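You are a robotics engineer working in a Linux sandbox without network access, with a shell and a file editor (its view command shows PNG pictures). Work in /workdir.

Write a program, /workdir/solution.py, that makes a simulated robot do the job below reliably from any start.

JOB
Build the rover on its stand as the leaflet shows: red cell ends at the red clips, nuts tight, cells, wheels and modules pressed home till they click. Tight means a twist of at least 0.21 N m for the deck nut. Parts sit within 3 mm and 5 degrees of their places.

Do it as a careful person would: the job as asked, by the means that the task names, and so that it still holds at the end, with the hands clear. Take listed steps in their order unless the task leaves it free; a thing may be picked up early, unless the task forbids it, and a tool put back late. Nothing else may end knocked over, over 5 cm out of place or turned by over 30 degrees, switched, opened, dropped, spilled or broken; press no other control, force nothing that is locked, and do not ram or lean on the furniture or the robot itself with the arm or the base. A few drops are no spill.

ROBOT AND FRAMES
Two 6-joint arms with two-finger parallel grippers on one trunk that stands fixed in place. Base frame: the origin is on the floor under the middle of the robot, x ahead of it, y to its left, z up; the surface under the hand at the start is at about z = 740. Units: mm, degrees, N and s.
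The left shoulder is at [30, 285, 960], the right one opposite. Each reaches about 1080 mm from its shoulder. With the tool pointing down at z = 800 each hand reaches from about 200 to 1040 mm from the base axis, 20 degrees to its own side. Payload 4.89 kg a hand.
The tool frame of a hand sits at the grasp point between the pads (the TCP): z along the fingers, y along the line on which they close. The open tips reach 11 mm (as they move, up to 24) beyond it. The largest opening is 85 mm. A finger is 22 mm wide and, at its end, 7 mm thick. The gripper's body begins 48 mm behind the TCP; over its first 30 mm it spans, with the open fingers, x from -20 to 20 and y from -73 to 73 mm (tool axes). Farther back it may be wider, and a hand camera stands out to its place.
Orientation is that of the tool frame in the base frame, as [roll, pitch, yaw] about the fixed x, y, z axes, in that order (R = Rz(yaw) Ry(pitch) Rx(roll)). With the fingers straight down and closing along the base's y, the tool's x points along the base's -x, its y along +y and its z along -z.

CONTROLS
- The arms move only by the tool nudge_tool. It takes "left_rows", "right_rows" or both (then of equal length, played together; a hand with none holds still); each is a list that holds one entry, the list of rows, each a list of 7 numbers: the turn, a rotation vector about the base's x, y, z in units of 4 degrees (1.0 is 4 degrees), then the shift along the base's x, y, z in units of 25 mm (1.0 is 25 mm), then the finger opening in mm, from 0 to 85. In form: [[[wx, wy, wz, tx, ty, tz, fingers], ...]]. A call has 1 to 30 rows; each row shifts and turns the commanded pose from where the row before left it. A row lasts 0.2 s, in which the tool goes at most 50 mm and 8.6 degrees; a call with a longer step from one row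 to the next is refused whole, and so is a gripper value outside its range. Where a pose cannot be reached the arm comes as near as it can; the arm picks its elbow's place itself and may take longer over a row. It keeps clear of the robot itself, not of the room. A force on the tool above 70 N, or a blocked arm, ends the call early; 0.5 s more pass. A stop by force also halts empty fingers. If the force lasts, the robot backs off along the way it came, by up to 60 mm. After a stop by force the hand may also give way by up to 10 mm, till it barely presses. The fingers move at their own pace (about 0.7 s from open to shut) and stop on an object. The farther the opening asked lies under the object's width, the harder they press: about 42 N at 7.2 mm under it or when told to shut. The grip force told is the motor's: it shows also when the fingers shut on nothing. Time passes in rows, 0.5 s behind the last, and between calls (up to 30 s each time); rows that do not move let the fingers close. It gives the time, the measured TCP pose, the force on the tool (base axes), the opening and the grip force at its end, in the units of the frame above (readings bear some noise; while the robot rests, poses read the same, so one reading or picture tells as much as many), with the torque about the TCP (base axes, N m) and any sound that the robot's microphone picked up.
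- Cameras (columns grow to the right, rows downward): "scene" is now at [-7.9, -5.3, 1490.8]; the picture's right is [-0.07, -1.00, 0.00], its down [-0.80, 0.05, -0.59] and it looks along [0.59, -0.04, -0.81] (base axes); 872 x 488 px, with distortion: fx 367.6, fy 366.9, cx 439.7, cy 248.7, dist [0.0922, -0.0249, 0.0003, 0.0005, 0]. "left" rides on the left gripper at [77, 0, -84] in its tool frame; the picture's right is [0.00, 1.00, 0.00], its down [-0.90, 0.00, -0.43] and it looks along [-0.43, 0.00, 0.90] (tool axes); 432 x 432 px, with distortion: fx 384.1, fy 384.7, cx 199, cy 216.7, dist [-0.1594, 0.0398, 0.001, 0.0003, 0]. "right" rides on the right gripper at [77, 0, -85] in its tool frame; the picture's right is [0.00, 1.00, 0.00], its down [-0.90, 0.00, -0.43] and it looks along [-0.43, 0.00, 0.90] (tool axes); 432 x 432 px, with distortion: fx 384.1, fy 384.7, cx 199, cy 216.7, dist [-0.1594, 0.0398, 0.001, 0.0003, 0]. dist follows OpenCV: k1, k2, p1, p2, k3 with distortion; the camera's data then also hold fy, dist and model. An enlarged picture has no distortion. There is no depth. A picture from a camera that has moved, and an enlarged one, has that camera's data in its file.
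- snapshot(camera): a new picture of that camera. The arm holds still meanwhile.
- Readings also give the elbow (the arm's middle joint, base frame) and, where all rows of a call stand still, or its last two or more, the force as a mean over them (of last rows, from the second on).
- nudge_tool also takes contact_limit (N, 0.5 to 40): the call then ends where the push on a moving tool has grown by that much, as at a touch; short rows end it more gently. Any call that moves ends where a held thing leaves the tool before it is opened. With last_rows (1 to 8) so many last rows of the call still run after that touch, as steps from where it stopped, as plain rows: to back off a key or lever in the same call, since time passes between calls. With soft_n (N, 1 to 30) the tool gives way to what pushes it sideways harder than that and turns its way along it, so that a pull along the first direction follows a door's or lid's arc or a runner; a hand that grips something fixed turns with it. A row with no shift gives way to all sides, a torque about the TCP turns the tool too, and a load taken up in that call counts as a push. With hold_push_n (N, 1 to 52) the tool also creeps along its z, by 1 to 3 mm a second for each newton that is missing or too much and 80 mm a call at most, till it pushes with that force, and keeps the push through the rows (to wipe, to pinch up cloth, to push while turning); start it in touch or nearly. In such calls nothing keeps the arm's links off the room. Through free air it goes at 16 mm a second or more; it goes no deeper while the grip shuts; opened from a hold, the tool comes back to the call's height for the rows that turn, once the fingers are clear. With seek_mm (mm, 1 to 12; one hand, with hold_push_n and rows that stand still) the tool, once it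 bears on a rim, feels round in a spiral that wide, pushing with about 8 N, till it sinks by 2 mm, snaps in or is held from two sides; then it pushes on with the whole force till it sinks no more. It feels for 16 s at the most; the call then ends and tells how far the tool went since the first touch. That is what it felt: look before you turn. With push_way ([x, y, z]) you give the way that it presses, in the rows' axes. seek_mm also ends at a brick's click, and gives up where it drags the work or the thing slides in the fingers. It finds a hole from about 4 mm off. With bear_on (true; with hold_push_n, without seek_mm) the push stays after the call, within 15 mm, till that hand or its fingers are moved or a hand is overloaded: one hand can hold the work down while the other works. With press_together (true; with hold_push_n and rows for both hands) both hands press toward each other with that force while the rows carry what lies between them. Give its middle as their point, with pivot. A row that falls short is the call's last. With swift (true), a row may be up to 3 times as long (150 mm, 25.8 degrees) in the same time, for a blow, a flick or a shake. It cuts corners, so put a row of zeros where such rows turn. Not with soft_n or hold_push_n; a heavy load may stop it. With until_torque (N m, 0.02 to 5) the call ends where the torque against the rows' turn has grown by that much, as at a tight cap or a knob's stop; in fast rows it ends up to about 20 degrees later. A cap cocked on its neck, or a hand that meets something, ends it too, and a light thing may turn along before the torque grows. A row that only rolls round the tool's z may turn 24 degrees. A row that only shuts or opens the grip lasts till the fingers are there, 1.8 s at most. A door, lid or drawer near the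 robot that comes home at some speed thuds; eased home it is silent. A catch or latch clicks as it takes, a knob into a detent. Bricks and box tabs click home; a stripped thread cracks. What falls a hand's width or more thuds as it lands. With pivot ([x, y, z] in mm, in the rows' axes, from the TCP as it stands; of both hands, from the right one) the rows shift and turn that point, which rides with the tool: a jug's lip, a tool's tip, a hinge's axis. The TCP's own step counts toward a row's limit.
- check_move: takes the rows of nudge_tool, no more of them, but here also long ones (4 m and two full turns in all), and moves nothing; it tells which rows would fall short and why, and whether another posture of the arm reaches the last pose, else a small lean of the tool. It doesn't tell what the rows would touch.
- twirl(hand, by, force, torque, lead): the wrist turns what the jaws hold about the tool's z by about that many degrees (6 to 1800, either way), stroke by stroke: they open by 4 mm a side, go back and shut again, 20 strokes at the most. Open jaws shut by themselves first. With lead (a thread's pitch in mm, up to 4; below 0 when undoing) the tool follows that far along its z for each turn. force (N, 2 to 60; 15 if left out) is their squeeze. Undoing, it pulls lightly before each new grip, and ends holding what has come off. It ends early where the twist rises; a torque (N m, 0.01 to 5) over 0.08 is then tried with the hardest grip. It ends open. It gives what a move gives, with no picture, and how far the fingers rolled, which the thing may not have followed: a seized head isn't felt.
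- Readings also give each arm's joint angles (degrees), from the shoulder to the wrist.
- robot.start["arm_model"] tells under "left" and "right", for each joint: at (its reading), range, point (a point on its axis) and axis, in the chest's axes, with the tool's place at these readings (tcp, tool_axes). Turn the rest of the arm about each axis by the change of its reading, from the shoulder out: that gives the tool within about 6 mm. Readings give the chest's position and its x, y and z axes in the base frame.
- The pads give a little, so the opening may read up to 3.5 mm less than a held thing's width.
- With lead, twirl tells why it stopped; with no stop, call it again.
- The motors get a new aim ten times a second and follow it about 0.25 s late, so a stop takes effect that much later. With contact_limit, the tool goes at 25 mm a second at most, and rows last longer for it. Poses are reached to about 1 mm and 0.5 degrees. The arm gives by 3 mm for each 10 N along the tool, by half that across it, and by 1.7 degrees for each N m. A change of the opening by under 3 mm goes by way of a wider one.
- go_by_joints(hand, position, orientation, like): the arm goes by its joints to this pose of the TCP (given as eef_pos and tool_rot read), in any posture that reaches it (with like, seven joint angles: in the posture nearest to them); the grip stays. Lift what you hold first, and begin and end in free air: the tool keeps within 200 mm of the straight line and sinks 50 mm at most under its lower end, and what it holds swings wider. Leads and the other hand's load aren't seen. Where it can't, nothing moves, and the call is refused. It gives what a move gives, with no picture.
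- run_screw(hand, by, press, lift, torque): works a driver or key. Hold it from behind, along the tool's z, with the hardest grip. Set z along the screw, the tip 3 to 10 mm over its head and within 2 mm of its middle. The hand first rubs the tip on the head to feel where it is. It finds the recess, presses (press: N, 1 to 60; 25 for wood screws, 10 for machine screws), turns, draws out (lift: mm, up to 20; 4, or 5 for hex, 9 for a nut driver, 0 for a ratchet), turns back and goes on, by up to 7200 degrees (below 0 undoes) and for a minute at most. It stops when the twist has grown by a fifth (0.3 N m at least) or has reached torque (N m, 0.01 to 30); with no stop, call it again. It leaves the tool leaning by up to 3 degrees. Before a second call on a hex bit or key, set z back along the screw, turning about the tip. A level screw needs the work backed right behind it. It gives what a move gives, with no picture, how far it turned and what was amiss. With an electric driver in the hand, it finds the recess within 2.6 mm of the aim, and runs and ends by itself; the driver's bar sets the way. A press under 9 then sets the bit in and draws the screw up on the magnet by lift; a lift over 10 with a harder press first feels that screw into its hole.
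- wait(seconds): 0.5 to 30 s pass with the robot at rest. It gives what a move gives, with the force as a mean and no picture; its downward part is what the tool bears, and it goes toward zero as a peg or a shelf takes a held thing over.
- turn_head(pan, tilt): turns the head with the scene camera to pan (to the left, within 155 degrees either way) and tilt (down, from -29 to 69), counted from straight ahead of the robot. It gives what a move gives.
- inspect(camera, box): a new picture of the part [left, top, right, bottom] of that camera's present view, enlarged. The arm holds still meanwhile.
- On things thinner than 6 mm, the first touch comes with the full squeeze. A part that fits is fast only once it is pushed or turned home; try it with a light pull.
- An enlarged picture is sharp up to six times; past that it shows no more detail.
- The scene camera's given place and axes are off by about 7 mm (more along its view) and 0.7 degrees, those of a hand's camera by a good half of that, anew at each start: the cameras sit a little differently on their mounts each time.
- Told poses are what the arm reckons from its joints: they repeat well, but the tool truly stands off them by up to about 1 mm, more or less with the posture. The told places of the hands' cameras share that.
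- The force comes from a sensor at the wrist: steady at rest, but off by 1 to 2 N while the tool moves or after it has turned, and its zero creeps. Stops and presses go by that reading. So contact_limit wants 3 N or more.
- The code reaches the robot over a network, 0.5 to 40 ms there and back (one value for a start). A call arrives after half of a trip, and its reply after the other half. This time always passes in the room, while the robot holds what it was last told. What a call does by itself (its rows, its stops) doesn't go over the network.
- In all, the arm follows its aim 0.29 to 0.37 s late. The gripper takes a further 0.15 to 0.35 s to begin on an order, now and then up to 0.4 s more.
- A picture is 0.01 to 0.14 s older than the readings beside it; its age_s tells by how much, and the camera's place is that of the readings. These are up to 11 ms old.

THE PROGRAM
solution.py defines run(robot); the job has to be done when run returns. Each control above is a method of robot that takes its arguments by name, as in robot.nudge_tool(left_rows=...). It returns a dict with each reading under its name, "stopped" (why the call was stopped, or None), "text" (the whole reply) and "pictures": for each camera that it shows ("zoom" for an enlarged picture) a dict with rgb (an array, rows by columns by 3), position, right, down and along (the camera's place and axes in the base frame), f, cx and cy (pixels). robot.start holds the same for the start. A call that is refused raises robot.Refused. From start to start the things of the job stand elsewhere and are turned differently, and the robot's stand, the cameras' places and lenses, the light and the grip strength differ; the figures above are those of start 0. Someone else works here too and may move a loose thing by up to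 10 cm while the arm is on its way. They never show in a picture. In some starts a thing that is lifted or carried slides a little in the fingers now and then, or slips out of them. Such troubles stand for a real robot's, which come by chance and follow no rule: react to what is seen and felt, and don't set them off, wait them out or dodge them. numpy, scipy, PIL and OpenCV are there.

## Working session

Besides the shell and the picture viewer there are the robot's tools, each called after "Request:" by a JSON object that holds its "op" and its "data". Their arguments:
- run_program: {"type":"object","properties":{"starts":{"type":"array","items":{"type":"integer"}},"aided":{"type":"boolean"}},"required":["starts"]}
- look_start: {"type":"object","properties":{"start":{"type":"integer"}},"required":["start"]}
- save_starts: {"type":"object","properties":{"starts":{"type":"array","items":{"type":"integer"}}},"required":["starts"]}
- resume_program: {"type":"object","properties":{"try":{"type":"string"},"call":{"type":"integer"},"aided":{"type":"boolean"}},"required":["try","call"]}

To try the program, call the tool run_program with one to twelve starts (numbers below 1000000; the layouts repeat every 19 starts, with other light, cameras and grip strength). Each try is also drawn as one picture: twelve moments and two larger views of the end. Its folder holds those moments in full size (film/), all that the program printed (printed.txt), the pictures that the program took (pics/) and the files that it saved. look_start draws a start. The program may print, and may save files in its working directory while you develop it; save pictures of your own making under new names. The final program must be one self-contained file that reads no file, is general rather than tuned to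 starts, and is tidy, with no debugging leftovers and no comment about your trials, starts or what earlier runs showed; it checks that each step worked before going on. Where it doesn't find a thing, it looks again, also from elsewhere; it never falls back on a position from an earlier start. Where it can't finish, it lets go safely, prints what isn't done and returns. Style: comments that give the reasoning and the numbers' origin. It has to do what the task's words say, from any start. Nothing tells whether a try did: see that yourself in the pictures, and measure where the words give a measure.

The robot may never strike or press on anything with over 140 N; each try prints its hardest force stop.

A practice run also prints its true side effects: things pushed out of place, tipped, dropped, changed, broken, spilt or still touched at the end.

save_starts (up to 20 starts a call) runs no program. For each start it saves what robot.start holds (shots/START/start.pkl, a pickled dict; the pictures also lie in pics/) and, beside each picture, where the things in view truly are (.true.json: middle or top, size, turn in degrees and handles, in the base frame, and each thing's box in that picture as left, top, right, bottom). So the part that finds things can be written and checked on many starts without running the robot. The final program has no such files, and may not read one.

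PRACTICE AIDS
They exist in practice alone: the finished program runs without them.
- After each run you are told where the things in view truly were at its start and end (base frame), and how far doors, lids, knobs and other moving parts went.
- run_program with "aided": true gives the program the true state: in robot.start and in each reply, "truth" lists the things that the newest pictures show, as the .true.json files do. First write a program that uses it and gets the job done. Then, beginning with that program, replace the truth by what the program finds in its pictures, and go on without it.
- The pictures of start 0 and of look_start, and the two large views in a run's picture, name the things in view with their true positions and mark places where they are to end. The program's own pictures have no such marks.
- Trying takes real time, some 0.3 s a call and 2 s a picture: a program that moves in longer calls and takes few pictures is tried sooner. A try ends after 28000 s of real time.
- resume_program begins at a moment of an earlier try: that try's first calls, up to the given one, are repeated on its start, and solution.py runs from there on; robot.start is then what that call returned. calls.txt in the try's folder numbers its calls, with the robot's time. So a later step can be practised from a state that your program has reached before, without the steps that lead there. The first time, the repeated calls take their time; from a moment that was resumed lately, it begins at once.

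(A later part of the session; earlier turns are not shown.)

```bash
cd /workdir; sed -n 1,330p src/60_build.py
```

```text
# ------------------------------------------------------------------------------------ the build

PITCH, THREAD = 1.25, 7.4       # the studs are M8, and a nut meets the thread this far above the deck
TIGHT = 0.3                     # N m, with a margin over the 0.21 asked
PUSH = 9                        # enough for every click; the mat slides from 11 N, a gripped part from 15
ATTEMPTS = 8                    # for each part
LOOKOUT = 60                    # from this height the camera sees the rover under a held wheel


def places():
    """The places in the order of the leaflet's steps, in the rover's frame."""
    studs, corners = (STUD_X, -STUD_X), [(x, side) for side in (1, -1) for x in (STUD_X, -STUD_X)]
    # Slanting fingers would meet the pockets' walls, so a spacer may slide the last bit by itself.
    spacer_turns = [frame(EZ * drop) @ twin for drop in (0, 6, 12) for twin in SPACER.twins]
    # A pocket's side walls are 9 mm high and its end walls 6; a cell meets its end clips 12 mm short
    # of home and its side clips, which give, at 6.
    walls, clips = ((7.7, EX), (3, EY)), ((9, EY),)
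    return [
        *(Place(SPACER, frame((x, 0, 10)), 50, 60, 25, turns=spacer_turns) for x in studs),
        *(Place(CELL, frame((x, 0.5, 9)), 20, 0, ledges=clips) for x in (CELL_X, -CELL_X)),    # its red end has a nub
        Place(LINE, frame((-105.2, 0, 0)), 14, 0),
        *(Place(MOTOR, frame((x, side * POCKET_Y, 10), turn(EZ * (90 - 90 * side))), 15, 15, 4, ledges=walls)
          for x, side in corners),
        Place(DECK, frame((0, 0, DECK_Z)), 30, 15, 8),
        *(Place(NUT, frame((x, 0, DECK_TOP + 7)), 24, 0, 13) for x in studs),
        *(Place(WHEEL, frame((x, side * 65, 10), turn(EX * 90)), 20, 60, way=-side * EY) for x, side in corners),
        Place(BOARD, frame((0, 0, DECK_TOP)), 14, 0),
        Place(BEACON, frame((94, 0, DECK_TOP)), 14, 0),
        Place(SONAR, frame((-94, 0, DECK_TOP)), 14, 0),
    ]


class Builder:
    def __init__(self, robot):
        self.robot, self.readings = robot, dict(robot.start)
        self.arms = [Arm(robot, side, self.readings) for side in ('left', 'right')]     # the busy one first
        self.arms[0].other, self.arms[1].other = self.arms[::-1]
        self.bench = self.wide = self.held = None       # held: the plan by which the load was taken
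        self.scene_mount, self.scene_gains = np.eye(4), np.ones(3)
        self.failed, self.laid_out, self.faults = [], [], []
        self.sought = 0                                 # how many of the lost parts have been hunted for

    # ---- getting about

    def is_free(self, arm, way, opening):
        """Whether the hand, its load and the arm keep clear of everything along a route."""
        # The floor counts as 36 mm higher: a part not yet seen may stand that tall.
        obstacles = self.bench.things() + FLOOR.at(shifted(self.bench.rover, 36 * EZ))
        neighbour = arm.other.body(arm.other.joints)
        # In steps of 10 mm no finger can pass through a stud unnoticed, even as it opens or shuts.
        poses = [pose for (a, _), (b, _) in zip(way, way[1:]) for pose in between(a, b, 10)]
        widths = np.linspace(arm.width, opening, int(abs(opening - arm.width) / 25 + 1.9))
        return (all(arm.clears(joints, obstacles, neighbour) for _, joints in way[1:])
                and all(clearance(obstacles, width, pose) >= 7 for width in widths for pose in poses)
                and (not arm.load or all(gap(obstacles, arm.load.kind, pose @ arm.load.pose) >= 7 for pose in poses)))

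    def find_way(self, arm, goal, opening):
        """Routes up, across and down to a pose, or None.

        A load is carried low, in case it slips; an empty hand that has far to go passes over everything.
        """
        start = arm.pose
        low = (20, 40, 60) if arm.load or np.linalg.norm(goal[:2, 3] - start[:2, 3]) < 30 else ()
        for height, detour in itertools.product((*low, 90, 120, 170, 240), (0, 1, 2)):
            corners = [shifted(pose, EZ * max(0, self.bench.rover[2, 3] + height - pose[2, 3])) for pose in (start, goal)]
            if detour == 1:                             # set the hand upright for the way across
                corners[1:1] = [frame(pose[:3, 3], upright(pose)) for pose in corners]
            if detour == 2:                             # go by the middle of the table
                middle = self.bench.rover[:3, 3] + (-60, 100 * arm.sign, height)
                corners.insert(1, frame(middle, upright(start)))
            legs, joints = [], arm.joints
            for a, b in zip([start, *corners], [*corners, goal]):
                legs.append(arm.route(a, b, joints, 30))
                if legs[-1] is None:
                    break
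                joints = legs[-1][-1][1]
            if legs[-1] and self.is_free(arm, sum(legs[1:-1], legs[0][-1:]), arm.width if opening is None else opening):
                return [[pose for pose, _ in leg] for leg in legs]
        return None

    def travel(self, arm, goal, opening=None):
        legs = self.find_way(arm, goal, opening)
        if not legs:
            raise Trouble(f'there is no free way for the {arm.side} arm')
        for number, leg in enumerate(legs):
            if number == 1 and opening is not None:
                arm.opening = opening
            if number == 1 or np.abs(twist_between(arm.pose, leg[-1])).max() > 2:
                # A load comes down gently: something may have fallen or been put where it is going.
                arm.follow(leg, **({'contact_limit': 8} if arm.load and leg is legs[-1] else {}))

    def use(self, arm):
        """Clear the table for one arm: the other waits out to its side."""
        if np.linalg.norm(arm.other.pose[:3, 3] - arm.other.aside[:3, 3]) > 20:
            self.travel(arm.other, arm.other.aside)
        self.arms = [arm, arm.other]

    def raise_hands(self):
        """Both hands high and ahead of their shoulders, where they hide nothing from the head."""
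        for arm in self.arms:
            goal = frame((560, arm.sign * 330, 1150), pointing())
            if self.bench:
                self.travel(arm, goal)
            else:
                arm.line(goal)

    # ---- looking

    def zoom(self, centre, xs, ys, zs):
        """An enlarged view from the head of a region round a point."""
        pixels = self.wide.project(centre + np.array(list(itertools.product(xs, ys, zs))))
        box = np.clip([pixels.min(0) - 5, pixels.max(0) + 5], 0, self.wide.size).astype(int).ravel().tolist()
        return View(self.robot.inspect(camera='scene', box=box)['pictures']['zoom'], self.scene_mount, self.scene_gains)

    def overview(self):
        """Views of the mat's two halves and of the table round them."""
        return [self.zoom(self.bench.rover[:3, 3], (-280, 230), (-60 * side, 540 * side), (TABLE_Z, 0)) for side in (1, -1)]

    def find_rover(self):
        """Find the chassis and the leaflet from the head, turning it if need be; give the view."""
        for head in (None, (0, 55), (25, 55), (-25, 55), (0, 40)):
            if head:
                self.robot.turn_head(pan=head[0], tilt=head[1])
            self.wide = View(self.robot.snapshot(camera='scene')['pictures']['scene'])
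            spots = self.wide.on_level(blobs(self.wide, PLATE, None), PLATE_HEIGHT)
            for spot in spots[np.linalg.norm(spots[:, :2] - (600, 0), axis=1) < 400][:2]:
                view = self.zoom(spot, (-150, 400), (-250, 250), (TABLE_Z, 120))
                rover, score = find_chassis(view)
                if score > LIKELY:
                    self.scene_gains = mat_gains(view, rover)
                    view.balance(self.scene_gains)
                    self.bench = Bench(rover, find_leaflet(view, rover))
                    return view
        raise Trouble('the chassis is not to be seen')

    def touch(self, arm, point, reach):
        """Feel with shut fingers for a top within reach of that point's height; give how much higher it is."""
        above = frame(point + EZ * (fingertip(0) + reach), upright(arm.pose))
        self.travel(arm, above, opening=0)
        felt = arm.feel(shifted(above, -2 * reach * EZ), step=2)
        rise = arm.pose[2, 3] - fingertip(0) - point[2]
        arm.line(backed(arm.pose, HOVER))
        if not felt:
            raise Trouble('nothing was felt where something should be')
        return rise

    def calibrate_hand(self, arm, first):
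        """Find how a hand's camera sits, from views of the chassis; the first hand also places the rover.

        Turning the hand between views tells the camera's place from the rover's; shifting it tells their turns apart.
        """
        self.use(arm)
        rover, views, match = self.bench.rover, [], 0
        spread = (0.3, 0.3, 2, 20, 20, 3) if first else (0.1, 0.1, 0.1, 0.7, 0.7, 0.7)
        for distance, y, yaw, tilt in ((300, 0, 0, -20), (240, 70, 0, 10), (240, -70, 0, 10), (240, 0, -75 * arm.sign, 0),
                                       (240, 0, 75 * arm.sign, 0), (240, 0, 150 * arm.sign, -10)):
            pose = arm.facing(rover[:3, 3] + y * EY, distance, pointing(yaw, tilt))
            if not self.find_way(arm, pose, 85):
                continue
            self.travel(arm, pose, opening=85)
            views.append(arm.look())
            if len(views) == 1:
                arm.gains = mat_gains(views[0], rover)
                views[0].balance(arm.gains)
            if match < SURE:                            # no good fit so far: start afresh from this view
                for view in views:
                    view.pose = view.told
                seen, score = find_chassis(views[-1])
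                rover = seen if score > FAINT else self.bench.rover
            rover, arm.mount, match = calibrate(views, rover, self.bench.rover, spread, (12, 9, 6, 4, 2.5, 1.5))
        if first and match > 0.3:
            self.bench.rover = rover
            self.travel(arm, frame(rover[:3, 3] + 100 * EZ, pointing()))
            self.bench.rover = shifted(rover, EZ * self.touch(arm, rover[:3, 3], 20))   # the plate's middle is bare
            spread = (0.3, 0.3, 2, 20, 20, 0.05)
        rover, arm.mount, match = calibrate(views, rover, self.bench.rover, spread, (3, 2, 1.5, 1, 0.7))
        if match < 0.3:
            raise Trouble(f'the {arm.side} camera does not make out the chassis')
        if first:
            self.bench.rover = rover
        return views

    def prepare(self):
        """Find the rover, calibrate the three cameras on it and find all parts."""
        self.raise_hands()
        views = [self.find_rover(), *self.overview()]
        seen = self.bench.rover
        for arm in self.arms:                           # clear of the other arm's work, and of the walls
            arm.aside = frame((350, seen[1, 3] + arm.sign * 500, 1050), pointing())
            arm.parked = arm.body(arm.solve(arm.aside))
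        self.arms.sort(key=lambda arm: -arm.sign * seen[1, 3])
        close = [view for k, arm in enumerate(list(self.arms)) for view in self.calibrate_hand(arm, k == 0)]
        for view in views:
            view.pose = shifted(view.pose, self.bench.rover[:3, 3] - seen[:3, 3])
        self.scene_mount = calibrate(views, self.bench.rover, self.bench.rover, (0.01,) * 6, (4, 3, 2, 1.5, 1), 2)[1]
        self.bench.leaflet = find_leaflet(views[0], self.bench.rover)
        self.bench.search(views[1:])
        self.bench.search(close[1::2])
        self.hunt(KINDS, lambda: not any(map(self.bench.missing, KINDS)))

    def survey(self):
        """Look over the whole table again from the head, and give up parts that have plainly gone."""
        self.raise_hands()
        views = self.overview()
        self.bench.follow_rover(views, None, 16)
        for part in list(self.bench.loose):
            others = self.bench.things(but=part).near(part.middle(), 200)
            spread = resting_spread(part.pose, part.kind, 2, 2)
            scores = [settle([view], part.kind, part.pose, others, spread)[1]
                      for view in views if shown(view, part.kind, part.pose, others) > 0.8]
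            if max(scores, default=1) < FAINT:
                self.bench.lose(part)
        return views

    def peer(self, point, distance, yaws=(0, 60, -60, 120, -120)):
        """A view of a point through one hand's camera, in a list; empty if no hand gets there."""
        arms = sorted(self.arms, key=lambda arm: -arm.sign * (point[1] - self.bench.rover[1, 3]) - 150 * (arm is self.arms[0]))
        for yaw, tilt, arm in itertools.product(yaws, (5, -20, 25), arms):
            pose = arm.facing(point, distance, pointing(yaw, tilt))
            joints = arm.solve(pose)
            if joints is not None and arm.clears(joints, self.bench.things(), arm.other.parked):
                self.use(arm)
                if self.find_way(arm, pose, 85):
                    self.travel(arm, pose, opening=85)
                    return [arm.look()]
        return []

    def hunt(self, kinds, enough):
        """Look for missing parts: at the doubtful places, from the head, then all over the table."""
        grid = [(x, side * y, MAT_Z) for side in (1, -1) for y in (110, 330, 550) for x in (-190, -10, 170)]
        visited = []
        for spot in [None, *apply(self.bench.rover, grid)]:
            for _ in range(3 if spot is None else 1):
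                doubts = [part for part in self.bench.doubts if part.kind in kinds and self.bench.missing(part.kind)
                          and not any(part.kind is other.kind and part.overlaps(other) for other in visited)]
                if doubts and not enough():
                    visited.append(max(doubts, key=lambda part: part.score))
                    self.bench.search(self.peer(visited[-1].middle(), 280 if visited[-1].score == 1 else 200))
            if enough():
                break
            self.bench.search(self.survey() if spot is None else self.peer(spot, 260))
        self.bench.doubts = [part for part in self.bench.doubts if self.bench.missing(part.kind) and part not in visited]

    def examine(self, part, yaws=(0, 60, -60, 120, -120)):
        """Measure a part from close above; give whether it is there."""
        return all(self.bench.measure(view, part) for view in self.peer(part.middle(), 170, yaws))

    def gather(self, kind):
        """Make sure of the loose parts of a kind: those that seem to lie oddly get a close look."""
        for part in self.bench.parts(kind):
            if not part.examined and (part.tipped() > 10 or part.score < 0.3 or self.bench.on_mat(part.middle()) < 0):
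                self.examine(part)
        # A part that has gone astray may lie in the way, even on the rover, so it is sought at once.
        astray, self.sought = [part.kind for part in self.bench.lost[self.sought:]], len(self.bench.lost)
        self.hunt([kind, *astray], lambda: self.bench.parts(kind) and not any(map(self.bench.missing, astray)))

    # ---- choosing

    def choose(self, place):
        """The best plan among the loose parts of that kind, or None."""
        best = None
        for part in sorted(self.bench.parts(place.kind), key=lambda p: np.linalg.norm(p.middle() - place.pose[:3, 3])):
            plan = Planner(self.bench, part, self.failed).plan(place, self.arms)
            if plan and (best is None or plan.cost < best.cost):
                best = plan
            if best and best.cost < 8 + place.slant / 5:
                break
        return best

    def relay(self, part):
        """A plan that lays a part out in the open, as nearly the right way up as may be, or None."""
        kind, planner = part.kind, Planner(self.bench, part, self.failed)
        spots = apply(self.bench.rover, [(x, y, MAT_Z) for x in range(-160, 101, 20) for y in range(-380, 381, 20)])
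        obstacles = self.bench.things() + planner.floor.only(FLOOR.paints == WOOD)
        room = np.minimum(obstacles.distances(spots).min(0), self.bench.on_mat(spots) + 30) - kind.radius
        costs = np.linalg.norm(spots - part.middle(), axis=1) + np.abs(spots[:, 1]) + 15 * np.maximum(0, 60 - room)
        found = []
        for up in kind.ups:
            tipped = Part(kind, kind.resting(up, 0, EZ)).tipped()
            # Moving it without righting it can help only once.
            if tipped > max(0, part.tipped() + (-30 if part in self.laid_out else 30)) + 1:
                continue
            for spot in spots[np.argsort(costs)[[0, 8]]]:
                pose = kind.resting(up, 0, spot)
                turns = [inverse(pose) @ kind.resting(up, yaw, spot) @ twin for yaw in range(0, 360, 30) for twin in kind.twins]
                plan = planner.plan(Place(kind, pose, 12, 60, turns=np.unique(np.round(turns, 4) + 0.0, axis=0)), self.arms)
                if plan:
                    found.append((plan.cost + tipped / 6, plan))
                    break
        return min(found, key=lambda f: f[0])[1] if found else None

    def lay_out(self, parts):
        """Lay out the first of these parts that can be moved; give whether one could."""
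        for part in parts:
            plan = self.relay(part)
            if plan:
                plan = self.take(plan)
                self.lay(plan.arm, plan.put)
                self.laid_out.append(part)
                return True
        return False

    def in_the_way(self, place):
        """The loose parts that a part coming to this place would hit, or that a shaft or a wheel would wall in."""
        zones = [(place, 20 if place.kind is WHEEL else 2)]
        if place.kind is MOTOR:
            wheels = [other.at(self.bench.rover) for other in places() if other.kind is WHEEL]
            zones.append((min(wheels, key=lambda wheel: np.linalg.norm(wheel.pose[:3, 3] - place.pose[:3, 3])), 20))
        return [part for part in self.bench.loose if self.laid_out.count(part) < 2
                and any(gap(zone.kind.solid.at(zone.short(zone.pose, back)), part.kind, part.pose) < margin
                        for zone, margin in zones for back in (0, zone.travel))]

    def make_room(self, kind):
        """No part of this kind can go straight to its place: lay one out, or else one that is in its way."""
        parts = self.bench.parts(kind)
        if self.lay_out(parts + [other for other in self.bench.loose for part in parts
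                                 if other.kind is not kind and gap(other.solid(), kind, part.pose) < 35]):
            return
        for part in parts:                              # it may have been seen wrongly from afar
            self.examine(part, np.roll((0, 60, -60, 120, -120), len(self.failed)))
        self.failed.append((None, np.eye(4)))
        raise Trouble(f'there is no way to grasp the {kind.name}')

    # ---- handling

    def take(self, plan):
        """Look at the part from just above it and grasp it; give the plan as it was carried out."""
        arm, part = plan.arm, plan.part
```

```bash
cd /workdir; sed -n 331,582p src/60_build.py; cat dev/debug.py dev/build.sh dev/fast.py dev/sub.py
```

```text
        self.failed.append((arm, plan.pick))
        if grazing(part.middle() - (plan.hover @ arm.camera)[:3, 3]) and not part.examined:
            self.use(arm)
            if not self.examine(part):
                raise Trouble(f'the {part.kind.name} is not where it was')
        self.use(arm)
        for _ in range(4):
            self.travel(arm, plan.hover, plan.opening)
            view = arm.look()
            if not self.bench.measure(view, part):
                raise Trouble(f'the {part.kind.name} is not where it was')
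            for other in list(self.bench.loose):
                if other is not part and gap(other.solid(), part.kind, part.pose) < 45:
                    self.bench.measure(view, other)
            self.bench.search([view])
            plan = Planner(self.bench, part, self.failed[:-1]).plan(plan.place, [arm], hovering=True)
            if not plan:
                raise Trouble(f'the {part.kind.name} cannot be grasped as it lies')
            if turned(plan.hover, arm.pose) < 8 and np.linalg.norm(plan.hover[:3, 3] - arm.pose[:3, 3]) < 12:
                break
        else:
            self.travel(arm, plan.hover, plan.opening)
        if arm.opening != plan.opening:
            arm.grip(plan.opening)
        arm.trim(plan.hover, 0.4)
        if arm.feel(plan.pick, step=3) and np.linalg.norm(arm.pose[:3, 3] - plan.pick[:3, 3]) > 2:
            raise Trouble(f'something is in the way to the {part.kind.name}')
        # The pads centre the part and square it up; only the other errors of the hand's pose stay.
        hand = twisted(plan.pick, twist_between(plan.pick, arm.pose) * (0, 1, 0, 1, 0, 1))
        arm.grip(plan.width - 10)
        if not plan.fits(arm.width):
            raise Trouble(f'the {part.kind.name} is not in the fingers')
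        self.bench.loose.remove(part)
        arm.load, self.held = Part(part.kind, inverse(hand) @ part.pose), plan
        if plan.slide.any():
            arm.line(shifted(arm.pose, plan.slide), 6)
        return plan

    def let_go(self, arm):
        """Open a little and draw the fingers back; give the pose in which the part was left."""
        pose, arm.load = arm.pose @ arm.load.pose, None
        arm.grip(arm.width + PLAY)
        arm.line(backed(arm.pose, HOVER), 8)
        return pose

    def lay(self, arm, pose):
        """Set the load down with the hand at about that pose; a touch tells the height."""
        self.travel(arm, shifted(pose, 14 * EZ))
        arm.feel(shifted(pose, -3 * EZ), step=1.5)
        part, left = self.held.part, self.let_go(arm)
        sunk = min(0, gap(FLOOR.at(self.bench.rover), part.kind, left))         # the arm gave way by that much
        part.pose, part.examined = shifted(left, -sunk * EZ), False
        self.bench.loose.append(part)
        self.bench.measure(arm.look(), part)

    def sight(self, arm):
        """Measure the load in the fingers and the rover in one picture, so that the camera's errors cancel.

        Give the rover's pose as it is seen.
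        """
        view, load, built = arm.look(), arm.load, self.bench.built().at(self.bench.rover)
        kind, taken, shaded = load.kind, arm.pose @ load.pose, view.lenient(0.5)
        shaded.set_mat(MAT.at(self.bench.rover))
        # How deep it sits is known from the grasp far better than one picture can tell.
        spread = stiffness_of(load.pose, kind, (0.5, 2, 0.7, 1.5, 0.7, 0.2))
        best = Part(kind, *settle([shaded], kind, taken, built, spread, (3, 2, 1.5, 1, 0.7, 0.5)))
        if best.score < LIKELY or np.linalg.norm(best.middle() - apply(taken, kind.middle)) > 1.6 or turned(best.pose, taken) > 3:
            # It has slid: downward most likely, and it may have swivelled between the pads.
            closing, found = arm.pose[:3, 1], [Part(kind, best.pose, 0.85 * best.score)]
            level = frame(arm.pose[:3, 3] + fingertip(arm.width) * arm.pose[:3, 2],
                          np.array([unit(np.cross(closing, EZ)), closing, EZ]).T)
            for drop, swivel in itertools.product((0, 4, 8), (0, -15, 15)):
                guess = frame(-drop * EZ, turn(swivel * EY)) @ inverse(level) @ taken
                spread = stiffness_of(guess, kind, (1, 10, 1, 1, 0.7, 3))
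                found.append(Part(kind, *settle([shaded], kind, level @ guess, built, spread, (4, 3, 2, 1.5, 1, 0.7, 0.5))))
            best = max(found, key=lambda part: part.score)
        if best.score < FAINT:
            raise Trouble(f'the {kind.name} is not seen in the fingers')
        load.pose, load.score = inverse(arm.pose) @ best.pose, best.score
        for reach in (4, 16):
            rover = self.bench.follow_rover([view], best.solid(), reach)
            if rover is not None:
                return rover
        raise Trouble('the rover is not where it was')

    def insert(self, arm, place, put):
        """Bring the load home from just short of its place; give whether it may be let go."""
        def short():
            return (put[:3, 3] - arm.pose[:3, 3]) @ place.way

        arm.trim(place.short(put, place.travel - 2))
        arm.clicked = False
        arm.feel(place.short(put, -1), step=1.2)
        for height, across in place.ledges:
            # Pressing would wedge it and a spiral drags the loose chassis along, so lift it and try
            # beside, in steps under the 0.8 mm of play.
            aims = [shifted(put, offset * across) for offset in (0.55, -0.55, 1.1, -1.1, 1.7, -1.7)]
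            while short() > height:
                if not aims:
                    return False
                put = aims.pop(0)
                above = place.short(put, short() + 1.8)
                arm.follow([place.short(arm.pose, 1.8), above])
                arm.trim(above, 0.15)
                arm.feel(place.short(put, -1), step=1.2)
        if place.catch:
            if short() > (place.catch if place.kind in (NUT, MOTOR) else 1.5):
                arm.press(place.way, 8, seek_mm=4)
            return short() < place.catch
        arm.press(place.way, PUSH)
        if not arm.clicked:
            arm.press(place.way, PUSH, seek_mm=4)
            arm.press(place.way, PUSH + 5 * (place.kind is not WHEEL and not arm.clicked))
        return arm.clicked

    def inspect(self, arm, part):
        """Measure a part just fitted; give it as it really sits, in the base frame, and whether that is right."""
        kind, views = part.kind, [arm.look()]
        for again in (True, False):
            self.bench.follow_rover(views[-1:], part.solid().at(self.bench.rover), 4)
            wanted, built = self.bench.rover @ part.pose, self.bench.built().at(self.bench.rover)
            # Its stud or pocket holds it sideways; what can go wrong is its height and its tilt.
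            spread = stiffness_of(part.pose, kind, (5, 5, 2, 0.5, 0.5, 3))
            seen = Part(kind, *settle([view.lenient() for view in views], kind, wanted, built, spread, (5, 4, 2.5, 1.5, 1, 0.7)))
            rise = (apply(seen.pose, kind.skin) - apply(wanted, kind.skin))[:, 2].max()
            right = seen.score > FAINT / 2 and rise < 2.5 + kind.radius / 50
            if right or not again:
                return seen, right
            views += self.peer(apply(wanted, kind.middle), 170, (60, -60, 0))

    def tighten(self, arm, nut):
        """Run the held nut down its stud till it lies on the deck and takes the twist."""
        spot, arm.load = (arm.pose @ arm.load.pose)[:2, 3], None
        arm.grip(arm.width + PLAY)
        # With their tips at the nut's middle, the open fingers pass over the deck's peg and header.
        level = (self.bench.rover @ nut.pose)[2, 3]
        down = frame((*spot, level + fingertip(28)), upright(arm.pose))
        arm.trim(shifted(down, THREAD * EZ))
        for _ in range(3):
            stopped = None
            for _ in range(5):                          # a call does two or three of the thread's six turns
                left = (arm.pose[2, 3] - down[2, 3] + 1.5) / PITCH * 360
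                if not stopped and left > 60:
                    stopped = arm.call('twirl', hand=arm.side, by=min(1800, left), lead=PITCH, torque=TIGHT)['stopped']
            arm.opening = arm.width
            arm.line(backed(arm.pose, HOVER), 8)
            seen, right = self.inspect(arm, nut)
            if right and 'twist' in str(stopped):
                return
            if seen.score < FAINT:
                self.bench.lose(seen)
                raise Trouble('the nut is not on its stud')
            self.use(arm)
            self.travel(arm, shifted(down, EZ * max(0.5, seen.pose[2, 3] - level)), opening=40)
        self.faults.append('a nut is not tight')        # it can't be lifted off again, so go on without it

    def leave(self, arm, part):
        """Let go of a part that does not click, and see that it has gone all the way down."""
        self.let_go(arm)
        if part.kind is MOTOR:
            # One end may have stayed up on the pocket's wall, which a touch shows better than a picture.
            right = self.touch(arm, apply(self.bench.rover @ part.pose, (0, 0, 0)) + 10 * EZ, 9) < 2
            if right:
                return
            arm.grip(36)
        seen, right = self.inspect(arm, part)
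        if part.kind is MOTOR or not right:
            self.bench.loose.append(seen)
            raise Trouble(f'the {part.kind.name} does not sit right')

    def seat(self, plan, place):
        """Fit the load in a place of the rover."""
        arm, kind, target = plan.arm, place.kind, place.pose @ plan.turn
        start = plan.place.short(plan.put, place.travel)
        for _ in range(3):
            # A wheel in front of its shaft would hide the rover, so it is sighted from higher up.
            self.travel(arm, shifted(start, EZ * LOOKOUT * (kind is WHEEL)))
            rover = self.sight(arm)
            there, put = place.at(rover), rover @ target @ inverse(arm.load.pose)
            if turned(put, plan.put) > 5 and Planner(self.bench, plan.part).entry(plan.width, there, put) < 0.5:
                raise Trouble(f'the {kind.name} sits too crooked in the fingers')
            if self.insert(arm, there, put):
                break
            start = there.short(put, place.travel)
            arm.line(start, 4)
        else:
            raise Trouble(f'the {kind.name} does not go home')
        part = Part(kind, place.pose)
        if kind is NUT:
            self.tighten(arm, part)
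        elif place.catch:
            self.leave(arm, part)
        else:
            self.let_go(arm)
        self.bench.fitted.append(part)

    def recover(self):
        """After a mishap: set down what the hand still holds, and draw it back."""
        arm = self.arms[0]
        arm.grip(arm.opening)                           # empty fingers close now
        if arm.load and self.held.fits(arm.width):
            return self.lay(arm, shifted(self.held.pick, self.held.slide))
        if arm.load:
            self.bench.lose(Part(arm.load.kind, arm.pose @ arm.load.pose))
            arm.load = None
        arm.grip(max(arm.opening, arm.width + PLAY))
        if arm.pose[2, 3] < self.bench.rover[2, 3] + 80:
            arm.line(backed(arm.pose, HOVER), 8)

    def mount(self, place):
        """Find a part for this place and fit it, going about it anew after each mishap."""
        kind, self.failed = place.kind, []
        for attempt in range(ATTEMPTS):
            try:
                if attempt:
                    self.recover()
                self.gather(kind)
                if not self.bench.parts(kind):
                    break
                there = place.at(self.bench.rover)
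                plan = self.choose(there)
                first = [part for part in self.in_the_way(there) if not plan or part is not plan.part]
                if plan and plan.cost > AWKWARD and plan.part not in self.laid_out:
                    first.append(plan.part)
                if self.lay_out(first):
                    continue
                if plan:
                    return self.seat(self.take(plan), place)
                self.make_room(kind)
            except Trouble as trouble:
                print(f'{kind.name}: {trouble}')
        raise Trouble(f'no {kind.name} could be fitted')

    def build(self):
        todo = places()
        try:
            self.prepare()
            while todo:
                self.mount(todo[0])
                todo.pop(0)
            print('The rover is built' + ''.join(f', but {fault}' for fault in self.faults) + '.')
        except (Trouble, self.robot.Refused) as trouble:
            print(f'Giving up: {trouble}.  Not done:', ', '.join(place.kind.name for place in todo))
        for step in ([self.recover] if todo and self.bench else []) + [self.raise_hands]:
            try:
                step()
            except (Trouble, self.robot.Refused) as trouble:
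                print(f'While clearing the hands: {trouble}')


def run(robot):
    Builder(robot).build()


# ======================= development hooks (not part of the final program)
import pickle, time, traceback, sys
np.set_printoptions(precision=2, suppress=True, linewidth=200, legacy='1.25')
_B, _views, _t0, _calls, _truth, _print = [None], [], time.time(), [0], [None], print
def log(*a):
    b = _B[0]
    _print(f'[{b.readings["time_s"]:.0f} {time.time()-_t0:.0f}s c{_calls[0]}]', *[round(x, 2) if isinstance(x, float) else x for x in a], flush=True)
_notes = []
def print(*a): log('PRINT', *a); _notes.append(' '.join(map(str, a))[:110])
def fmt(T): return f"{T[:3,3]} r{turn_vector(T[:3,:3])}"
def _extra(reply):
    return ' | '.join(x for x in reply['text'].split('\n') if x and not x.startswith(('left_','right_','chest','head','time_s','left j','right j','truth')))
_call = Arm.call
_goal = [None]
def call(self, control, **kw):
    r = _call(self, control, **kw); e = _extra(r)
    if e or r['stopped'] or 'hold_push_n' in kw:
        st = 'TOUCH' if 'as much as was asked' in str(r['stopped']) else str(r['stopped']).split('; the commanded')[0]
        off = '' if _goal[0] is None else f'off {self.pose[:3,3] - _goal[0][:3,3]}'
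        log('   ', control[:5], *[f'{k[:4]}={v}' for k, v in kw.items() if 'rows' not in k and k not in ('push_way', 'hand')], off, 'F', self.force, 'w', self.width, st, '::', e.replace(str(r['stopped']), '')[:300])
    return r
Arm.call = call
def _snap():
    b = _B[0].bench
    return b and dict(rover=b.rover, leaflet=b.leaflet, loose=[(p.kind.name, p.pose, p.score) for p in b.loose], fitted=[(p.kind.name, p.pose) for p in b.fitted])
def _keep(v, tag, **more):
    _views.append(dict(tag=tag, rgb=v.raw, told=v.told, pose=v.pose, f=v.f, centre=v.centre, before=_snap(), truth=_truth[0], **more))
    if tag == 'calibrate_hand' or len(_views) < 4: _views[-1]['view'] = v
    return v
_look = Arm.look
def look(self):
    return _keep(_look(self), sys._getframe(1).f_code.co_name, side=self.side, tool=self.pose, width=self.width, gains=self.gains, load=self.load and (self.load.kind.name, self.load.pose))
Arm.look = look
_zoom = Builder.zoom
Builder.zoom = lambda self, *a: _keep(_zoom(self, *a), 'scene', gains=self.scene_gains)
def _wrap(cls, name, show):
    f = getattr(cls, name)
    def g(self, *a, **k):
        pre = show(self, a, None, None); t = time.time()
        r = f(self, *a, **k); show(self, a, (r, time.time() - t), pre); return r
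    setattr(cls, name, g)
def _m(self, a, r, pre):
    if r is None: return a[1].pose
    log(f'  v{len(_views)-1} measure', a[1].kind.name, r[0], a[1].score, 'at', apply(inverse(self.rover), a[1].middle()).round(1), 'moved', (a[1].middle() - apply(pre, a[1].kind.middle)).round(1), 'tipped', a[1].tipped())
    _views[-1].setdefault('fits', []).append((a[1].kind.name, a[1].pose))
_wrap(Bench, 'measure', _m)
def _p(self, a, r, pre):
    if r is None: return
    P = r[0]; yaw = lambda T: round(np.degrees(np.arctan2(-T[1,0], -T[0,0])))
    log(f'  plan {self.part.kind.name} {r[1]:.1f}s', P and f'cost {P.cost:.1f} {P.arm.side} w{P.width} o{P.opening} lean {lean(P.pick):.0f}/{lean(P.put):.0f} yaw {yaw(P.pick)}/{yaw(P.put)} mid {apply(inverse(P.pick), self.part.middle()).round(0)} slide {P.slide.round(0)}')
_wrap(Planner, 'plan', _p)
def _s(self, a, r, pre):
    arm = a[0]
    if r is None: return arm.load.pose, self.bench.rover
    k = arm.load.kind
    log(f'  v{len(_views)-1} sight', k.name, 'w', arm.width, 'score', arm.load.score, 'load moved', (apply(arm.load.pose, k.middle) - apply(pre[0], k.middle)).round(2), 'turned', turn_vector(arm.load.pose[:3,:3] @ pre[0][:3,:3].T).round(1), 'rover', twist_between(pre[1], self.bench.rover)[2:5].round(2))
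    _views[-1]['fits'] = [(k.name, arm.pose @ arm.load.pose)]; _views[-1]['rover'] = self.bench.rover
_wrap(Builder, 'sight', _s)
def _i(self, a, r, pre):
    _goal[0] = a[2] if r is None else None
    if r: log('  insert', a[1].kind.name, r[0], 'off', a[0].pose[:3,3] - a[2][:3,3])
_wrap(Builder, 'insert', _i)
def _c(self, a, r, pre):
    if r is None: return
    seen, right = r[0]; t = twist_between(self.bench.rover @ a[1].pose, seen.pose)
    log(f'  v{len(_views)-1} inspect', seen.kind.name, right, seen.score, t.round(1)); _views[-1]['fits'] = [(seen.kind.name, seen.pose)]; _views[-1]['rover'] = self.bench.rover
_wrap(Builder, 'inspect', _c)
def _tr(self, a, r, pre):
    if r is None: return _calls[0]
    if _goal[0] is not None: log('    trim', _calls[0] - pre, 'calls, aim', a[0][:3,3] - _goal[0][:3,3], 'left', twist_between(a[0], self.pose))
_wrap(Arm, 'trim', _tr)
_wrap(Builder, 'touch', lambda self, a, r, pre: r and log('  touch rise', r[0]))
_wrap(Builder, 'mount', lambda self, a, r, pre: r or log('====', a[0].kind.name))
_cal = calibrate
def calibrate(*a, **k):
    r = _cal(*a, **k); log('  calibrate', len(a[0]), fmt(r[0]), 'mount', fmt(r[1]), r[2]); return r
def _f(self, a, r, pre):
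    if r is None: return len(self.loose)
    missing = [k.name for k in KINDS if self.missing(k)]
    if missing or self.loose[pre:]:
        log(f'  v{len(_views)-1} search {r[1]:.1f}s', *[f'{p.kind.name} {p.score:.2f}{apply(inverse(self.rover), p.middle()).round().astype(int)}' + ('T' if p.tipped() > 45 else '') for p in self.loose[pre:]], 'MISSING', missing)
        _views[-1].setdefault('fits', []).extend((p.kind.name, p.pose) for p in self.loose[pre:])
_wrap(Bench, 'search', _f)
_init = Builder.__init__
def init(self, robot):
    class Counting:
        def __getattr__(s, name):
            x = getattr(robot, name)
            if not callable(x) or name == 'Refused': return x
            def f(**k):
                _calls[0] += 1; r = x(**k); _truth[0] = r.get('truth'); return r
            return f
    _B[0] = self; _init(self, Counting())
Builder.__init__ = init
_run = run
def run(robot):
    try:
        _run(robot)
        if _B[0].bench: _B[0].zoom(_B[0].bench.rover[:3, 3], (-125, 110), (-90, 90), (-20, 60))
    except Exception: traceback.print_exc(file=sys.stdout); _notes.append(traceback.format_exc()[-300:])
    for d in _views:
        if 'view' in d: d['pose'] = d.pop('view').pose
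    pickle.dump(_views, open('views.pkl', 'wb'))
    log('end')
    _print(' ' * 3000); _print(*_notes[-8:], sep='\n')
#!/bin/sh
cd /workdir
cat src/*.py > solution.py
[ "$1" = final ] || cat dev/debug.py $@ >> solution.py
python3 -c "import ast;ast.parse(open('solution.py').read())"

# dev: no twirling
def _tighten(self, arm, nut): self.let_go(arm)
Builder.tighten = _tighten
def sub(p,a,b):
    p='/workdir/src/'+p if '/' not in p else p
    s=open(p).read(); assert s.count(a)==1,(p,a[:80],s.count(a)); open(p,'w').write(s.replace(a,b))
def between(p,start,end,new):
    p='/workdir/src/'+p if '/' not in p else p
    s=open(p).read(); assert s.count(start)==1,(start,s.count(start)); i=s.index(start); j=s.index(end,i+len(start)); open(p,'w').write(s[:i]+new+s[j:])
```

```bash
cd /workdir; cat src/30_bench.py
```

```text
# ---------------------------------------------------------------------------- what lies where

FAINT, LIKELY, SURE = 0.1, 0.2, 0.4     # scores of a fit from which a part is taken to be there


def calibrate(views, pose, guess, spread, reaches, slack=1):
    """Fit the chassis and the camera's seat on its mount together; give both and the worst match.

    The chassis is held to the guess within spread.  A hand's camera sits within about 0.5 degrees
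    and 5 mm (more along its view) of where it is told to; slack multiplies that.
    """
    mount = inverse(views[0].told) @ views[0].pose
    stiffness = np.diag(1 / np.r_[spread, slack * np.array([0.5, 0.5, 0.5, 5, 5, 10])])
    for reach in reaches:
        rows = [(stiffness, stiffness @ np.r_[twist_between(pose, guess), twist_between(mount, np.eye(4))])]
        for view in views:
            outline = Outline(view, CHASSIS.at(pose), reach)
            by_chassis, shifts = outline.equations(pose, reach)
            rows.append((np.hstack([by_chassis, -outline.equations(view.pose, reach)[0]]), shifts))
        step = np.linalg.lstsq(*(np.concatenate(r) for r in zip(*rows)), rcond=None)[0]
        pose, mount = twisted(pose, step[:6]), twisted(mount, step[6:])
        for view in views:
            view.pose = view.told @ mount
    return pose, mount, min(float(Outline(v, CHASSIS.at(pose), 1).agreement().mean()) for v in views)


def find_chassis(view):
    """The chassis' pose in a picture that shows all of it, and the match.  Its nose faces the robot."""
    found = [(np.eye(4), 0)]
    for pixel in blobs(view, PLATE, None)[:3]:
        spot = view.on_level(pixel, PLATE_HEIGHT) - 5 * EZ
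        for slack in (60, 25):                          # its looks change with its place, so search again from the find
            for guess in [pose for pose in guesses(view, PLATE, spot, slack, None) if pose[0, 0] > 0][:1]:
                found.append(settle([view], PLATE, guess, None, (0.01, 0.01, 10, 20, 20, 0.01), (12, 8, 6, 4, 3, 2, 1.5)))
                spot = apply(found[-1][0], (*PLATE.middle[:2], -5))
        if found[-1][1] > 0.25:
            break
    return max(found, key=lambda f: f[1])


def mat_gains(view, rover):
    """The white balance that gives the mat its known colour."""
    points = np.array([(x, y, MAT_Z) for x in range(-180, 150, 10) for y in range(-400, 400, 10) if abs(y) > 85])
    pixels = view.project(apply(rover, points))
    colours = sample(view.raw, pixels[view.inside(pixels)][None])[0] + 1.0
    gains = MAT_COLOUR / np.median(colours / colours.mean(1, keepdims=True), 0)
    return gains / gains.mean()


def find_leaflet(view, rover):
    """The leaflet's pose in the rover's frame, by the dark lines between its drawings."""
    dark = ramp(cv2.morphologyEx(view.hsv[..., 2], cv2.MORPH_BLACKHAT, np.ones((5, 5))), 0.02, 0.12)
    dark *= ramp(cv2.blur(view.likeness(WHITE), (9, 9)), 0.5, 0.8)          # lines on blank paper only
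    grid = np.array([(0, y, z) for y in LEAFLET_COLUMNS for z in np.arange(5, 180, 12)]
                    + [(0, y, z) for z in LEAFLET_ROWS[:3] for y in np.arange(-200, 200, 12)], float)

    def pose(x, y, yaw):
        return frame((x, y, TABLE_Z), turn(EZ * yaw) @ turn(EY * LEAFLET_LEAN))

    best = (0, 210, 0, 0)
    for step, counts in ((5, (14, 45, 8)), (1.5, (4, 4, 4))):
        lines = cv2.GaussianBlur(dark, (0, 0), 0.5 * step * view.fineness())
        xs, ys, yaws = (middle + np.arange(-n, n + 1) * size
                        for middle, n, size in zip(best[1:], counts, (step, step, 0.35 * step)))
        places, tops = np.array([(x, y, 0) for x in xs for y in ys]), []
        for yaw in yaws:
            pixels = view.project(apply(rover, apply(pose(0, 0, yaw), grid) + places[:, None]))
            scores = (sample(lines, pixels) * view.inside(pixels)).mean(1)
            tops.append((scores.max(), *places[scores.argmax(), :2], yaw))
        best = max(tops)
    return pose(*best[1:])


def gap(obstacles, kind, pose):
    """The least distance, up to 50 mm, between a part at that pose and the obstacles."""
    near = obstacles.near(apply(pose, kind.middle), kind.radius + 50)
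    return float(near.distances(apply(pose, kind.skin)).min(initial=50))


def grazing(sight):
    """Whether a line of sight goes down at less than 35 degrees."""
    return angle_between(sight, -EZ) > 55


class Part:
    def __init__(self, kind, pose, score=0.0):
        self.kind, self.pose, self.score = kind, pose, score
        self.examined = False                           # whether a hand has had a close look at it

    def solid(self):
        return self.kind.solid.at(self.pose)

    def middle(self):
        return apply(self.pose, self.kind.middle)

    def tipped(self):
        """How far it is from lying the usual way up."""
        return float(np.degrees(np.arccos(np.clip((self.pose @ self.kind.twins)[:, 2, 2].max(), -1, 1))))

    def merit(self):
        """The score, less if it lies on its side or its back: a bare back matches all too easily."""
        return self.score * (1, 0.8, 0.62)[round(self.tipped() / 90)]

    def overlaps(self, other):
        return np.linalg.norm(self.middle()[:2] - other.middle()[:2]) < min(self.kind.radius, 18) + 3


class Bench:
    """What is known to lie on the table."""

    def __init__(self, rover, leaflet):
        self.rover, self.leaflet = rover, leaflet
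        self.loose, self.fitted = [], []                # fitted parts are kept in the rover's frame
        self.doubts = []                                # poor fits and last sightings of missing parts
        self.lost = []                                  # parts that a close look did not bear out

    def built(self):
        """The rover as far as it is built, in its own frame."""
        return CHASSIS + sum(part.solid() for part in self.fitted)

    def things(self, but=None):
        fixed = (self.built() + STAND + LEAFLET.at(self.leaflet)).at(self.rover)
        return sum((part.solid() for part in self.loose if part is not but), fixed)

    def parts(self, kind):
        return [part for part in self.loose if part.kind is kind]

    def missing(self, kind):
        return kind.count - sum(part.kind is kind for part in self.loose + self.fitted)

    def lose(self, part):
        """Give up a part's place; the search for it starts there."""
        self.loose = [other for other in self.loose if other is not part]
        self.lost.append(part)
        self.doubts.append(Part(part.kind, part.pose, 1))

    def on_mat(self, point):
        """How far within the mat's border a point lies; below zero it is off the mat."""
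        local = apply(inverse(self.rover @ MAT.poses[0]), point)
        return (MAT.halves[0] - np.abs(local))[..., :2].min(-1)

    def levels(self, view, kind, pixel):
        """The heights at which a part in that pixel may lie."""
        inside = self.on_mat(view.on_level(pixel, self.rover[2, 3] + MAT_Z + 5))
        levels = [MAT_Z + 8] * (kind is DECK) + [MAT_Z] * int(inside > -25) + [TABLE_Z] * int(inside < 15)
        if self.built().at(self.rover).cast(view.eye, view.rays(pixel[None]))[1][0] >= 0:
            levels += [0] + [DECK_TOP for part in self.fitted if part.kind is DECK]
        return [self.rover[2, 3] + level for level in levels]

    def ground(self, view, part, others, slack):
        """The part moved along the line of sight till it rests on something, and fitted again.

        One picture tells distances poorly, but a part neither floats nor sinks into the floor.
        """
        pose, kind, ray = part.pose, part.kind, unit(part.middle() - view.eye)
        for _ in range(3):
            drop = min(gap(FLOOR.at(self.rover), kind, pose), max(0, gap(others, kind, pose)))
            if abs(drop) > slack:
                pose = shifted(pose, ray * drop / max(0.3, -ray[2]))
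        if pose is part.pose:
            return part
        return Part(kind, *settle([view], kind, pose, others, resting_spread(pose, kind, 1, 0.1), (2, 1.5, 1)))

    def detect(self, view, kind, pixel, others):
        """The best fit of such a part that takes in that pixel."""
        found, slack = [Part(kind, np.eye(4))], max(12, 0.9 * kind.radius)
        for level in self.levels(view, kind, pixel):
            spot = view.on_level(pixel, level + 10) - 10 * EZ
            near = others.near(spot, kind.radius + slack + 60)
            for guess in guesses(view, kind, spot, slack, near):
                middle = apply(guess, kind.middle)
                # It may hang over the mat's border, or lie on the rover's clips.
                tilt = 10 if abs(self.on_mat(middle)) < kind.radius or level > self.rover[2, 3] - 1 else 1
                part = Part(kind, *settle([view], kind, guess, near, resting_spread(guess, kind, tilt, tilt / 4), (5, 4, 2.5, 1.5)))
                found.append(self.ground(view, part, near, 2.5) if part.score > FAINT else part)
        return max(found, key=Part.merit)

    def search(self, views):
        """Add the parts that are missing and that one of these views shows."""
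        for kind in filter(self.missing, KINDS):
            found, others = [], self.things()
            for view in views:
                view.set_mat(MAT.at(self.rover))
                pixels, misses = blobs(view, kind, others), 0
                for pixel in pixels[self.on_mat(view.on_level(pixels, self.rover[2, 3] + MAT_Z)) > -200]:
                    sure = [part for part in found if part.score > SURE]
                    if misses == 10 or len(sure) >= self.missing(kind) and misses:
                        break
                    if all(part.solid().cast(view.eye, view.rays(pixel[None]))[1][0] < 0 for part in sure):
                        part = self.detect(view, kind, pixel, others)
                        found = [other for other in found if not (other.overlaps(part) and other.merit() < part.merit())]
                        found += [part] * (not any(other.overlaps(part) for other in found))
                        misses += part.score < SURE
            for part in sorted(found, key=lambda p: -p.score):
                least = SURE if any(other.kind is kind and other.overlaps(part) for other in self.lost) else LIKELY
                if part.score > FAINT and self.things().distances(part.middle()[None]).min() > 3:
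                    (self.loose if part.score > least and self.missing(kind) else self.doubts).append(part)

    def measure(self, view, part):
        """Measure a known part anew; give False, and give it up, if it should show there and doesn't."""
        kind, others = part.kind, self.things(but=part).near(part.middle(), 200)
        if shown(view, kind, part.pose, others) < 0.3:
            return True
        view.set_mat(MAT.at(self.rover))
        fresh, found, view = self.detect(view, kind, view.project(part.middle()), others), [], view.lenient()
        # It most likely lies flat, but it may also lean on something.
        for pose, tilt, trust in ((fresh.pose, 0.7, 1.1), (fresh.pose, 12, 1), (part.pose, 12, 1)):
            reaches = (2, 1.5, 1, 0.7) if tilt < 1 else (5, 4, 3, 2, 1.5, 1, 0.7)
            one = Part(kind, *settle([view], kind, pose, others, resting_spread(pose, kind, tilt, tilt * 0.4), reaches))
            one = self.ground(view, one, others, 0.6) if one.score > FAINT else one
            found.append((one.merit() * trust, one))
        best = max(found, key=lambda f: f[0])[1]
        if best.score < LIKELY or others.distances(best.middle()[None]).min(initial=9) < -4:
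            self.lose(part)
            return False
        # A grazing view tells distances poorly: it only moves a part that has plainly gone elsewhere.
        if not grazing(part.middle() - view.eye) or np.linalg.norm(best.middle() - part.middle()) > 5:
            part.pose, part.score, part.examined = best.pose, best.score, True
        return True

    def follow_rover(self, views, others, reach):
        """Measure the rover anew, for it has play in its stand and the mat can slide; give it as seen, or None.

        Its height doesn't change, but a view from the side shows how far the arm errs in height there.
        """
        reaches = [r for r in (16, 12, 9, 6, 4, 2.5, 1.5, 1, 0.7) if r <= reach]
        spread = (0.01, 0.01, reach / 8, reach / 2, reach / 2, 1 if grazing(views[0].pose[:3, 2]) else 0.01)
        pose, match = fit(views, self.built(), self.rover, spread, reaches, STAND.at(self.rover) + others)
        if match < LIKELY:
            return None
        self.rover = shifted(pose, EZ * (self.rover[2, 3] - pose[2, 3]))
        return pose
```

```bash
cd /workdir; ls; ls tries 2>/dev/null | tail -12; cat dev/lg.sh dev/ins.py
```

```text
benches
dev
pics
runs
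shots
solution.py
src
start0
tmp
#!/bin/sh
cat /workdir/runs/$1*/printed.txt | grep -v "^ *$" | sed "s/  */ /g"
import sys,re,glob
for run in sys.argv[1:]:
    print('==',run); out=''
    for l in open(glob.glob(f'/workdir/runs/{run}*/printed.txt')[0]):
        l=re.sub(r' +',' ',l.strip()); t=re.match(r'\[(\d+) ',l); l=re.sub(r'^\[[^\]]*\] ?','',l)
        num=lambda s:'('+','.join(f'{float(x):.1f}' for x in s.split())+')'
        if l.startswith('===='): out+=f'\n{t[1]} {l[5:]}:'
        elif m:=re.match(r'v(\d+) sight .* w (\S+) score (\S+) load moved \[(.*?)\] turned \[(.*?)\]',l): out+=f' v{m[1]}{num(m[4])}sw{float(m[5].split()[1]):.0f}'
        elif m:=re.match(r'nudge (\w)\S* (seek\S* )?off \[(.*?)\]',l): out+=' '+('S' if m[2] else m[1])+num(m[3])+('!' if 'snap' in l else '')
        elif l.startswith('insert'): out+=' OK' if 'True' in l else ' FAIL'
        elif l.startswith('PRINT'): out+=f'\n   {t[1]} '+l[6:90]
        elif l.startswith('touch rise'): out+=' rise'+l[10:]
        elif ' inspect ' in l: out+=' '+l
    print(out)
```

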